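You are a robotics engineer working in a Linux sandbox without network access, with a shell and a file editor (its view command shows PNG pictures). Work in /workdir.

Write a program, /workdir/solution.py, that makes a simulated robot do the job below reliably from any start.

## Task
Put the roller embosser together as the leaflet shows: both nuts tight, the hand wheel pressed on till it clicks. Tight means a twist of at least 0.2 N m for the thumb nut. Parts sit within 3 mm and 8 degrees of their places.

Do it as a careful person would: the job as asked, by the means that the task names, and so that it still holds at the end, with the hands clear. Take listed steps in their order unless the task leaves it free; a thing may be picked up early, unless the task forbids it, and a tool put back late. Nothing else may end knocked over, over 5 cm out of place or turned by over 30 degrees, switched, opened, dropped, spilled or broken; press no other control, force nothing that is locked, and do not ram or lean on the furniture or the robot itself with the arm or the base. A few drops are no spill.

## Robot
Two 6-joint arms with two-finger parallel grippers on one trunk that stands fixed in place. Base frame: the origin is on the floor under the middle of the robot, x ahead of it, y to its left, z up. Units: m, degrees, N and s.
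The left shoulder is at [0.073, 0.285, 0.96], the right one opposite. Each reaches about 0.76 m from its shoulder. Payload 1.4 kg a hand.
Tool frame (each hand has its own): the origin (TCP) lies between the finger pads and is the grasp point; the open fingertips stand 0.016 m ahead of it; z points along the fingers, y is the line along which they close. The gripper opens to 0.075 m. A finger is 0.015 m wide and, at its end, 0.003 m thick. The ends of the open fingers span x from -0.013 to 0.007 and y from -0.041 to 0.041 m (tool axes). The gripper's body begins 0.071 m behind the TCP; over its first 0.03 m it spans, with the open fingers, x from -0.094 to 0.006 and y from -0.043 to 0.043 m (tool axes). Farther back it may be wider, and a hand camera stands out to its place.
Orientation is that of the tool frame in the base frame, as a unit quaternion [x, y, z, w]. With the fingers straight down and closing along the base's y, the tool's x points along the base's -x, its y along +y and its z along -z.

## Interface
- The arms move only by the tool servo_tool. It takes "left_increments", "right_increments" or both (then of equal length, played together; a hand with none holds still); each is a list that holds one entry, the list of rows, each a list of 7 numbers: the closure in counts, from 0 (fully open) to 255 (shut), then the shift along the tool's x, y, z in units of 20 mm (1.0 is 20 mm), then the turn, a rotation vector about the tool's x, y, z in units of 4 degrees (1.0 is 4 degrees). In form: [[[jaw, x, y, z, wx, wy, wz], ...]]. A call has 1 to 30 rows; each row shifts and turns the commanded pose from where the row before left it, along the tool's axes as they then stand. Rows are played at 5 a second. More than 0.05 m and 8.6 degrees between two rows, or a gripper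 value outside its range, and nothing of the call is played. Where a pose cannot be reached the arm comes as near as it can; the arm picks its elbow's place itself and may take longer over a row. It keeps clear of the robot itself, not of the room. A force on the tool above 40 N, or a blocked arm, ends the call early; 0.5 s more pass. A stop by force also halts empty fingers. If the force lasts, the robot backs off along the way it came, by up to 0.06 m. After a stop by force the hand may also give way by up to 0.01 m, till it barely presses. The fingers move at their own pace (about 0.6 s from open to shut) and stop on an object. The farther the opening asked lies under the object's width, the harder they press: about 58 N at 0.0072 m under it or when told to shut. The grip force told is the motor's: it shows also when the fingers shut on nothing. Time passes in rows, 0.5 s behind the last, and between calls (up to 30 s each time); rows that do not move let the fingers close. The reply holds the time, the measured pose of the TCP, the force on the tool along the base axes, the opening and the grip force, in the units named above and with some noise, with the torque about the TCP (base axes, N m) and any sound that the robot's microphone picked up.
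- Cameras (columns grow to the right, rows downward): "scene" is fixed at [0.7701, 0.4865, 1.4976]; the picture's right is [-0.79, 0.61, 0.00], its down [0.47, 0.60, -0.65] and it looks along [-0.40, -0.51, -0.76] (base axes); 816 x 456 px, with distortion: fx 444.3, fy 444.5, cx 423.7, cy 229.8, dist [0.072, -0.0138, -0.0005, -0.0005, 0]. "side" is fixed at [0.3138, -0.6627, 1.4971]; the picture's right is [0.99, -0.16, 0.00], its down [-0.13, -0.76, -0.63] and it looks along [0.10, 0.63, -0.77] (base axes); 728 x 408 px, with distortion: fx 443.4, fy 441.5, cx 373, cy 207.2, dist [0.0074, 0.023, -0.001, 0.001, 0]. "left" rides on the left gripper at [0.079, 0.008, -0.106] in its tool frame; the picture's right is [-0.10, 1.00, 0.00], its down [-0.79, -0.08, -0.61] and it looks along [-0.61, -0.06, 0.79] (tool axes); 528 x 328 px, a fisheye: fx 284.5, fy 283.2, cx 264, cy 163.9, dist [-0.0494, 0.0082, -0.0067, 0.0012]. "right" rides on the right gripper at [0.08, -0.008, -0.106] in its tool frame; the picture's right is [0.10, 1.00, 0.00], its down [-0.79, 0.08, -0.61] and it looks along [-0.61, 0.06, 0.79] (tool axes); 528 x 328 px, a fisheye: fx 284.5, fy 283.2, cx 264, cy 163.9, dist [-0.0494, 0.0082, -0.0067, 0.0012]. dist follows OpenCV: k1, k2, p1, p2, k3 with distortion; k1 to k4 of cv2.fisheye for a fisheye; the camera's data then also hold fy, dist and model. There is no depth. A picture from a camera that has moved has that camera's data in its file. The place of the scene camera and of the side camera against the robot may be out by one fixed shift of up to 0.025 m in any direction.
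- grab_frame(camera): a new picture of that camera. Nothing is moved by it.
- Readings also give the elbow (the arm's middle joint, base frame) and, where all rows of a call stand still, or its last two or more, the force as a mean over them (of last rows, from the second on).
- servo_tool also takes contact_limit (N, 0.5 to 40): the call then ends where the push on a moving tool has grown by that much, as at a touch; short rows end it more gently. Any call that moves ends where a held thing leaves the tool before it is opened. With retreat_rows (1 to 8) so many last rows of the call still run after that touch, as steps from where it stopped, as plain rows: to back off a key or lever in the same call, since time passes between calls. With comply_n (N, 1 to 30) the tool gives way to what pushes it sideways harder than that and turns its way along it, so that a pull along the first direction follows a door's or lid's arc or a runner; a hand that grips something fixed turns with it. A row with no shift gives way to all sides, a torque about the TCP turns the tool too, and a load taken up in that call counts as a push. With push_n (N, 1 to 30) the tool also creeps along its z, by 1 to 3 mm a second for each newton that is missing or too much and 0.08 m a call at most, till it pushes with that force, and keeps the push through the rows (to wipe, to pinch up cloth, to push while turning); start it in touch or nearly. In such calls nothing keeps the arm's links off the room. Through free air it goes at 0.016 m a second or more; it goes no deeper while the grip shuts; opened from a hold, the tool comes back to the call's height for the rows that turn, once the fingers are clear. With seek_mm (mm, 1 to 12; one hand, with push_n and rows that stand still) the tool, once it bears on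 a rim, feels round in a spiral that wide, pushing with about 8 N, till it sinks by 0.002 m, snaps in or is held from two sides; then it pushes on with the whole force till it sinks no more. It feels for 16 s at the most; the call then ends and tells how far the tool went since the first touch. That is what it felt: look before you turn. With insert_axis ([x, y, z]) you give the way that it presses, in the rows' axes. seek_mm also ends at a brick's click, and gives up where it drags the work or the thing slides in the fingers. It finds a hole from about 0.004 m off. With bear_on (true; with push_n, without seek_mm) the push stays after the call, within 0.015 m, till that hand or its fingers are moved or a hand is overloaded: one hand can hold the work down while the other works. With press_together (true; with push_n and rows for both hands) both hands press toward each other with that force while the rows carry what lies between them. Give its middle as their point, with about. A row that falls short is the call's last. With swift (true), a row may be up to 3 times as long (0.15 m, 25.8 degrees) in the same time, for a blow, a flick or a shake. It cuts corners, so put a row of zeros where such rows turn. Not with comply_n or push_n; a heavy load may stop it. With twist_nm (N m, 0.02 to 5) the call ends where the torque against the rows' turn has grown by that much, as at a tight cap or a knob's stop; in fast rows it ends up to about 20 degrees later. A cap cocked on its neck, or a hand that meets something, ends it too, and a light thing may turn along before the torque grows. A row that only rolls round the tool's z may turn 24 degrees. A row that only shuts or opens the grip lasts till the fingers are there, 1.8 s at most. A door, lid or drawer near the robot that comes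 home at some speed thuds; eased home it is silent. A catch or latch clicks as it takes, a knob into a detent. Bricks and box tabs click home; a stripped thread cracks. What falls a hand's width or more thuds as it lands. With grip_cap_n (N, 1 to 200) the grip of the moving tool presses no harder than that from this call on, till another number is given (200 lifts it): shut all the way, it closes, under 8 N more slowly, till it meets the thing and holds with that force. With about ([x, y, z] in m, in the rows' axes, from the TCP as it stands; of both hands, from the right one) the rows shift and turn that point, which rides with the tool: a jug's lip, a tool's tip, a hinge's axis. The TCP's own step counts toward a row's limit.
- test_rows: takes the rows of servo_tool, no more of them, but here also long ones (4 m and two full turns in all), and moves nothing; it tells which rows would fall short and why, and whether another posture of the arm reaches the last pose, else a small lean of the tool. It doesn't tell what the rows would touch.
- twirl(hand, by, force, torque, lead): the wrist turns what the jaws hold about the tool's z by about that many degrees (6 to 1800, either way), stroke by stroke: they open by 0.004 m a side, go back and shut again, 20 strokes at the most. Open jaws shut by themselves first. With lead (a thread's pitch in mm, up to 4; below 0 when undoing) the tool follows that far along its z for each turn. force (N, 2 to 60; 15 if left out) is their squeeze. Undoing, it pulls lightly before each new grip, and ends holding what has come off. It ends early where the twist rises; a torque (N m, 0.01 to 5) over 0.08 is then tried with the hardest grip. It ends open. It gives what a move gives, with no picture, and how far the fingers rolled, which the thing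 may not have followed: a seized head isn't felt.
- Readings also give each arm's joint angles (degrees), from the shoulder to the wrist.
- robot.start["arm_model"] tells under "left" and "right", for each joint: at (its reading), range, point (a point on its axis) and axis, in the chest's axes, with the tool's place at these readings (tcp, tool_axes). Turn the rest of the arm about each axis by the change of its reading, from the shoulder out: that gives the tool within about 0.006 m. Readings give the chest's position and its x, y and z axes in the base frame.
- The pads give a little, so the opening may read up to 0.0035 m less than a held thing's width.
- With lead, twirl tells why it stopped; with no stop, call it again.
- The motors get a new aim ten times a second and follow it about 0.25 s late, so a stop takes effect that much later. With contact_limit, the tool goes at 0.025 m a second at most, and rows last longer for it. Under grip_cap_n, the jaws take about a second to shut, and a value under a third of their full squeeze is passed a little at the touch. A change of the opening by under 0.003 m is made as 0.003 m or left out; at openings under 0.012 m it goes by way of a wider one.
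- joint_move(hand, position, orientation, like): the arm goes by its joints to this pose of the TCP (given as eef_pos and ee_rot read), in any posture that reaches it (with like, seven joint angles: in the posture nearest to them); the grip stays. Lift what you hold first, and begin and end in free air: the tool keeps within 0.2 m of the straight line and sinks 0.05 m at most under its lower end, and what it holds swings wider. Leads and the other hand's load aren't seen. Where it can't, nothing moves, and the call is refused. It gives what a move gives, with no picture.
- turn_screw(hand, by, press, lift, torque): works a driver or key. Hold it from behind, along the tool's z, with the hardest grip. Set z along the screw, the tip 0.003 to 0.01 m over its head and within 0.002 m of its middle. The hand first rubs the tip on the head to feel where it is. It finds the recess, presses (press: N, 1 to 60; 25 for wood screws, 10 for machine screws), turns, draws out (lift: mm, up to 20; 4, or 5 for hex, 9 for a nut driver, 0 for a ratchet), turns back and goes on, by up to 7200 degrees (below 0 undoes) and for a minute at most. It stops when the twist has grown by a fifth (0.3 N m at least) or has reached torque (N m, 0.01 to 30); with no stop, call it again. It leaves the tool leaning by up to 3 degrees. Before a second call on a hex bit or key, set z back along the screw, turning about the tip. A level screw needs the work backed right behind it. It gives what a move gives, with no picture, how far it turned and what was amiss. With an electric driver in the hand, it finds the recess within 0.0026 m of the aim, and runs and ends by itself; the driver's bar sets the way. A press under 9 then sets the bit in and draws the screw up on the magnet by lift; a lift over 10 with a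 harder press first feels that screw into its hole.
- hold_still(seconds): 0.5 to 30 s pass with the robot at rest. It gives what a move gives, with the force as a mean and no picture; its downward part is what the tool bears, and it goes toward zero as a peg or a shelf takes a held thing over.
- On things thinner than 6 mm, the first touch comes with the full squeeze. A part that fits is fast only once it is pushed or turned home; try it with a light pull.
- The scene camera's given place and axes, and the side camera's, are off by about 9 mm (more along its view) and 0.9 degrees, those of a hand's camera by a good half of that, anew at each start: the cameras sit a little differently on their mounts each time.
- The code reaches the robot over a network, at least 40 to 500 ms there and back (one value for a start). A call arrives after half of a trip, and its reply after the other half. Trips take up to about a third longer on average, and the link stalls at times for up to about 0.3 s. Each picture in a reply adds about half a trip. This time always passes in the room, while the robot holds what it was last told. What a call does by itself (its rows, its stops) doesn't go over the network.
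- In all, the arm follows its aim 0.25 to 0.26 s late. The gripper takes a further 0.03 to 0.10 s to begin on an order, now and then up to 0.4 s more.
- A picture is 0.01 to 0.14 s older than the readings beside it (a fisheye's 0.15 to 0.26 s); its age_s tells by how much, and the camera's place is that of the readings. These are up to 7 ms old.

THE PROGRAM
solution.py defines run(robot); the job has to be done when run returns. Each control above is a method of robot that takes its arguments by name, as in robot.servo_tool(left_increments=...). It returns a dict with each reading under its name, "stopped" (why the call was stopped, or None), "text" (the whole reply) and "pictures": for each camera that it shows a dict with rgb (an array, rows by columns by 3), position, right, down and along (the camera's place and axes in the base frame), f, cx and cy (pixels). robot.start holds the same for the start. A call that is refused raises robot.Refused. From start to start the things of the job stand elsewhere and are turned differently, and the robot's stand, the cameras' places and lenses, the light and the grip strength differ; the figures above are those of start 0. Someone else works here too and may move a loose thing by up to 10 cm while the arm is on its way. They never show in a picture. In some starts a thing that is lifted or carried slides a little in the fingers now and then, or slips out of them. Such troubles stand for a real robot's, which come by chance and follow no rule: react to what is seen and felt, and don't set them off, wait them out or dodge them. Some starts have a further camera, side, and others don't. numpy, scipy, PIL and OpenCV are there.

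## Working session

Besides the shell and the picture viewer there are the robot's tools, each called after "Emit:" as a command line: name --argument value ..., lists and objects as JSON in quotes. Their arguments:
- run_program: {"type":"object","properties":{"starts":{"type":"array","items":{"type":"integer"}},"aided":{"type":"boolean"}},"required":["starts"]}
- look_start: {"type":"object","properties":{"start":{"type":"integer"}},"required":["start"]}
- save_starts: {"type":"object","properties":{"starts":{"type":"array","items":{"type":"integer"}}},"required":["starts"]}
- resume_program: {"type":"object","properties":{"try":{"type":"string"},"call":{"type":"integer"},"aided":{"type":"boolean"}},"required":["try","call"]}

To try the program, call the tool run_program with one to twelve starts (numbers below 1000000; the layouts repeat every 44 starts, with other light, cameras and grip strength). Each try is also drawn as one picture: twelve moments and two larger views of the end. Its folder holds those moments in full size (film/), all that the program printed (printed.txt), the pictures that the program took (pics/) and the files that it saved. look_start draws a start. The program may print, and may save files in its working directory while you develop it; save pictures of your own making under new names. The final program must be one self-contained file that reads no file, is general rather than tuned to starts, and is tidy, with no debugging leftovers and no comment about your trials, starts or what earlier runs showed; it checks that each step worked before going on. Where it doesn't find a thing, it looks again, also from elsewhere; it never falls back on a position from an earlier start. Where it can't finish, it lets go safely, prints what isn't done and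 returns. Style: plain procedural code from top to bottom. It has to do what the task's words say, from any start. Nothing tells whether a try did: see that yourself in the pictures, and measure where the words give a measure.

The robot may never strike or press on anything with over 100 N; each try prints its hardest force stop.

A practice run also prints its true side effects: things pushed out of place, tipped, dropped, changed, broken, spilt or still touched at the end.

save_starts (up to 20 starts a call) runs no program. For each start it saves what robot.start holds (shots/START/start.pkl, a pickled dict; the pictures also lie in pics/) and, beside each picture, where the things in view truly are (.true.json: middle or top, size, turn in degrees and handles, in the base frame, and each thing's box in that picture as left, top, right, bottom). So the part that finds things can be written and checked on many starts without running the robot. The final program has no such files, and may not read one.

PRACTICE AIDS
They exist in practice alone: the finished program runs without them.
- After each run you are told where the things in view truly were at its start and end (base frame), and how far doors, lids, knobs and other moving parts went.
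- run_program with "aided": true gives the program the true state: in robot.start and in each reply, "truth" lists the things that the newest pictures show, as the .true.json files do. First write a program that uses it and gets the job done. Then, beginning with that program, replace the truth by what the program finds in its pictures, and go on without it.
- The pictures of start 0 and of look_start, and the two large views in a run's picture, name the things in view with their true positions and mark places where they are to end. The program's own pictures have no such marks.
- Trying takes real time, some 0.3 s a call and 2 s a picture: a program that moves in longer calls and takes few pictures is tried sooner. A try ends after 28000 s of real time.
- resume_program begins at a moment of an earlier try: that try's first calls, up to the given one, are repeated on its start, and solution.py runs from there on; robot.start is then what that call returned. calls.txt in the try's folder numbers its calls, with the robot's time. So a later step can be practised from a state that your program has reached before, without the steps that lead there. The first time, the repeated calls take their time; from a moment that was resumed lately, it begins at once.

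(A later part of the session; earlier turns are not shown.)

View /workdir/scratch/m1.png

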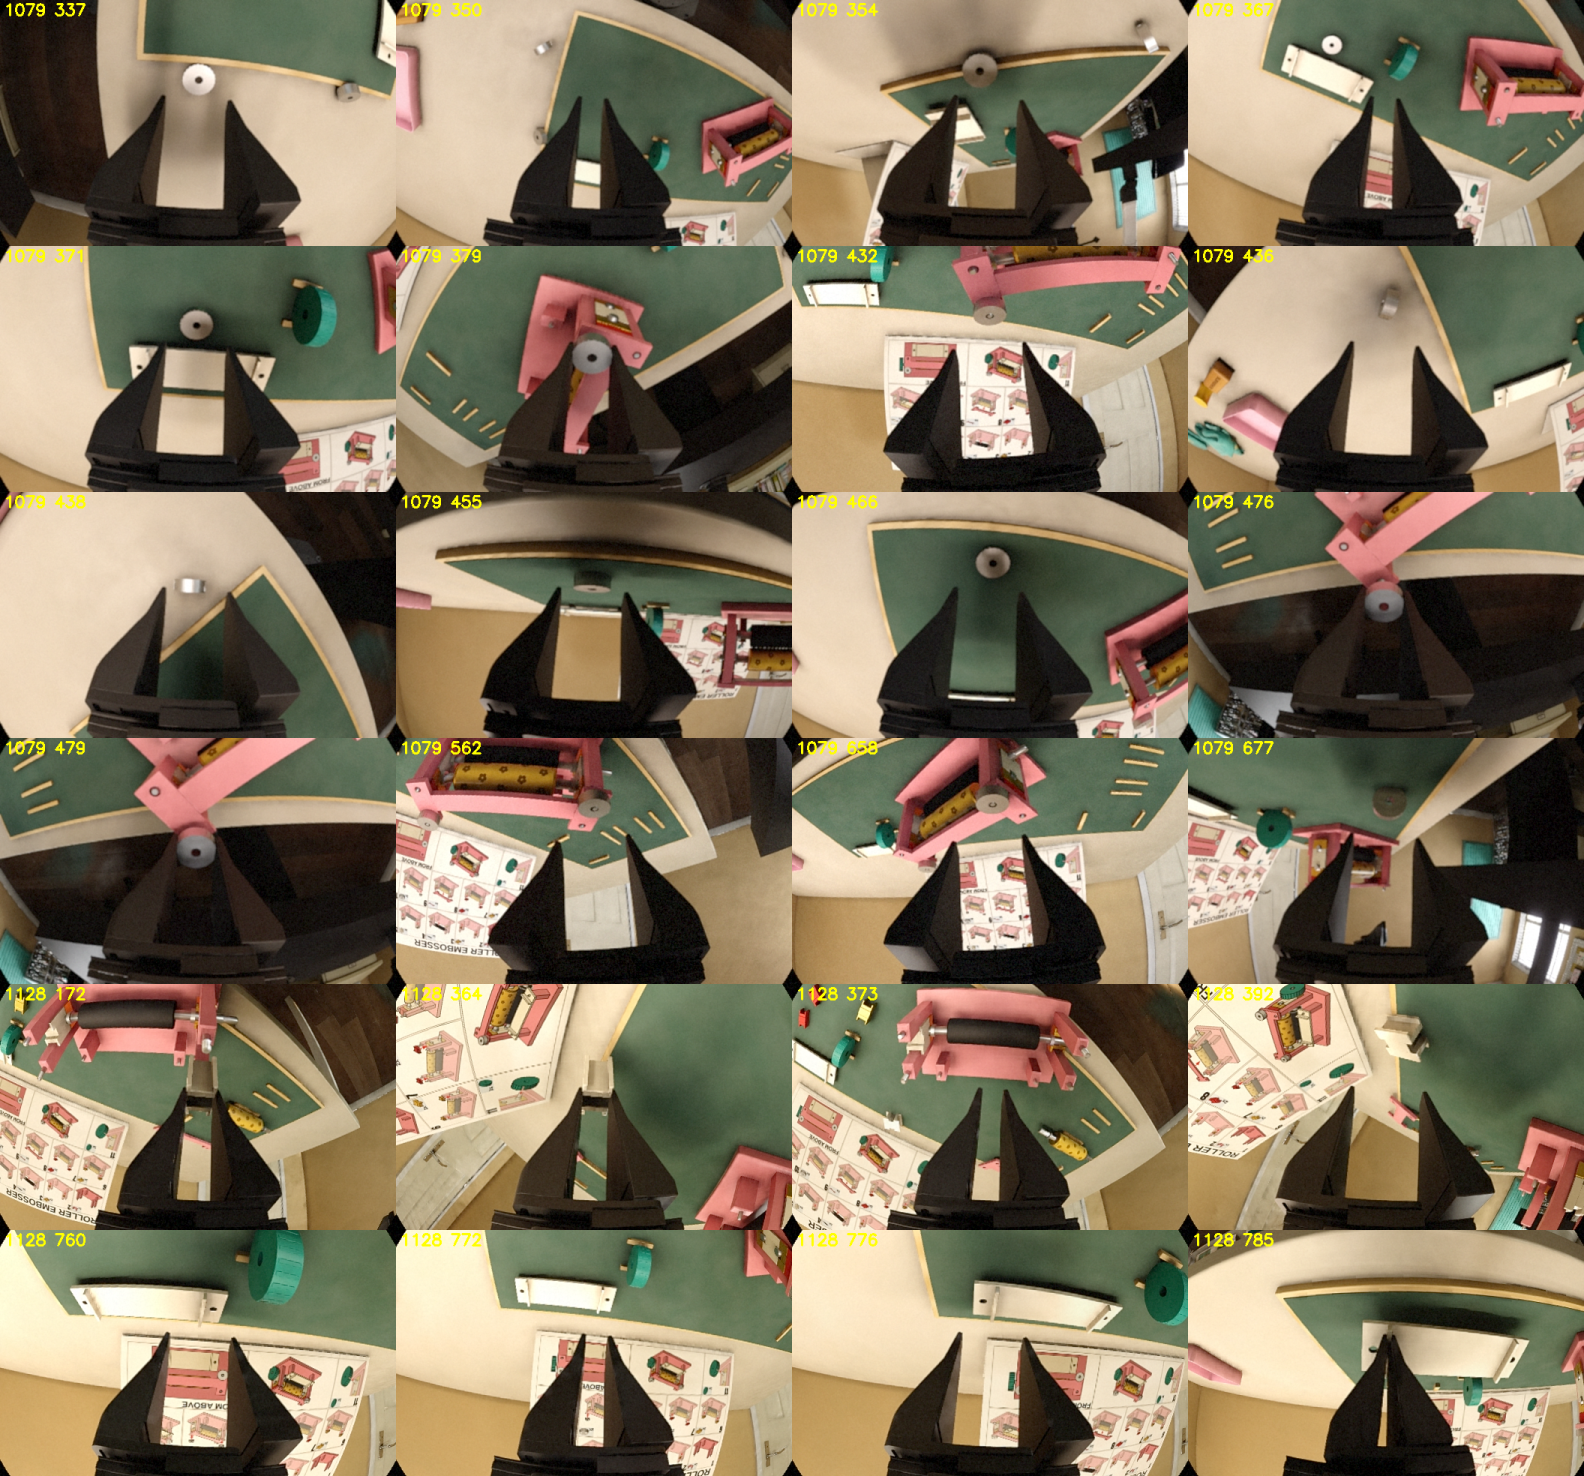

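View /workdir/scratch/m2.png

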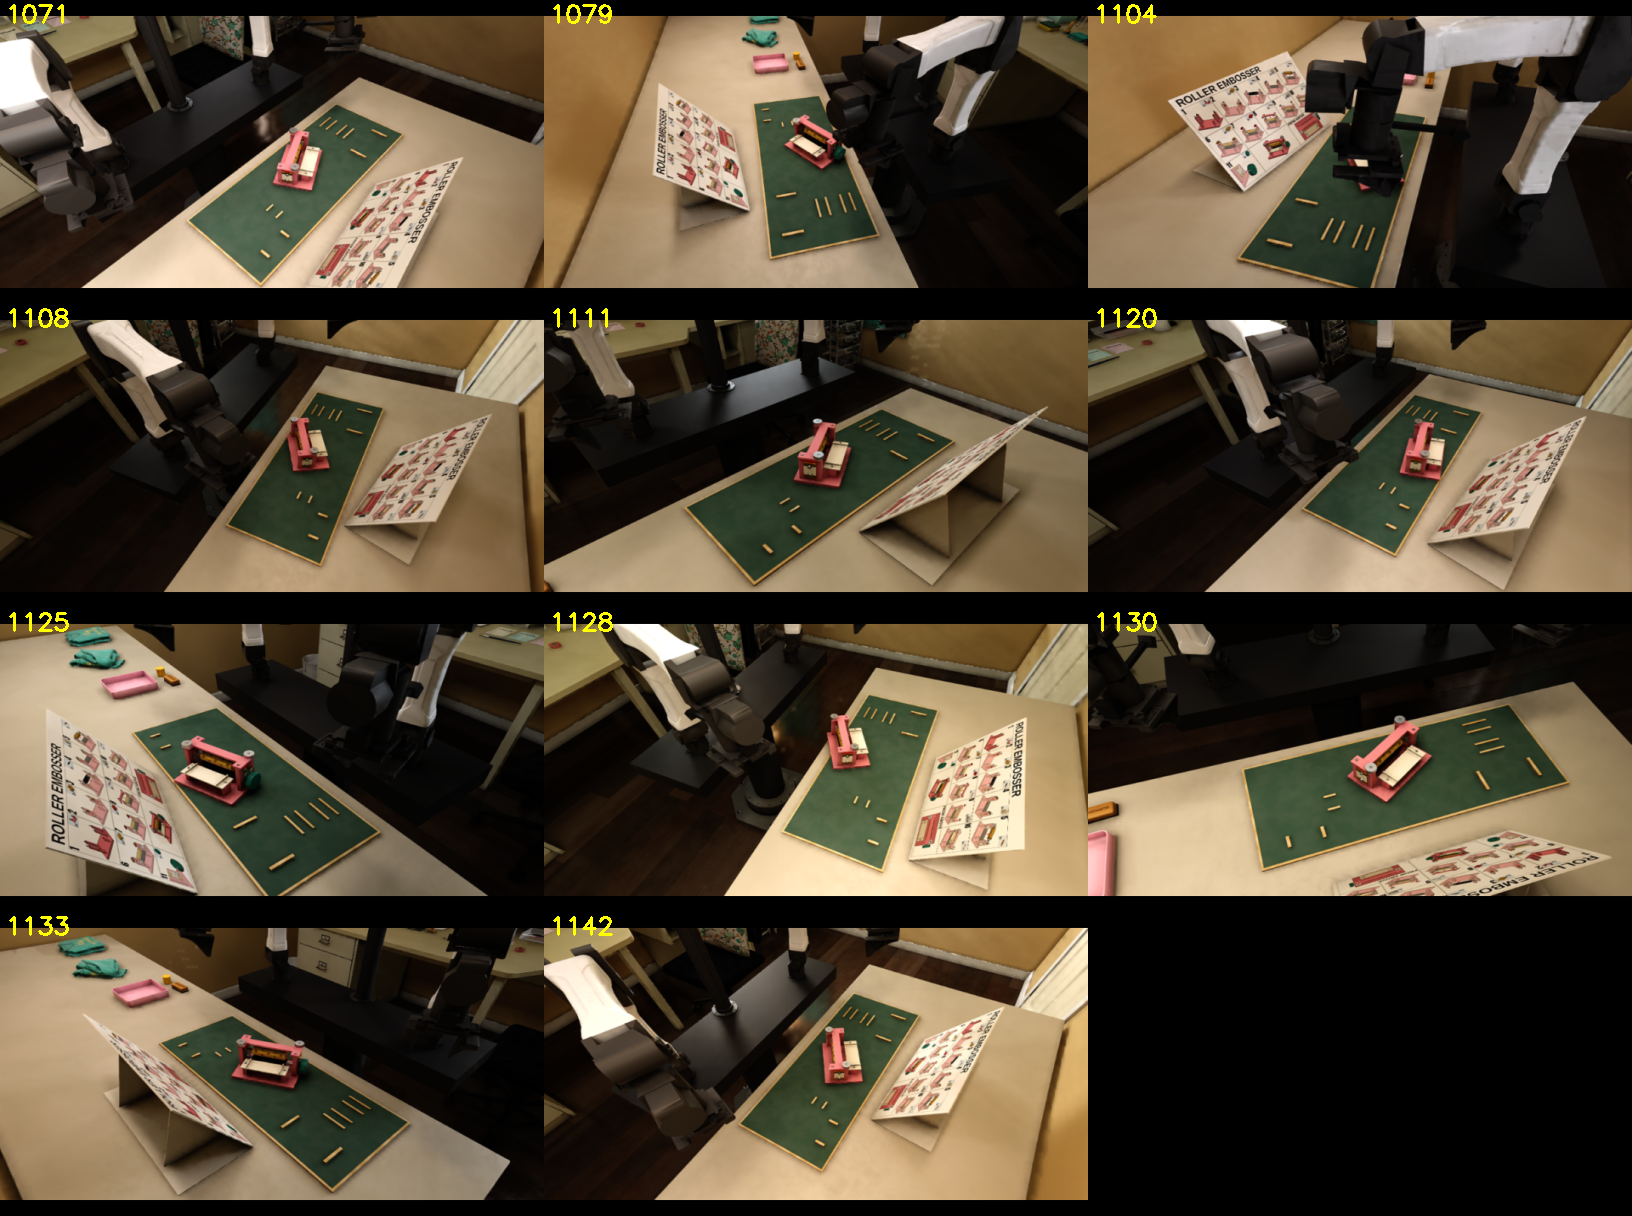

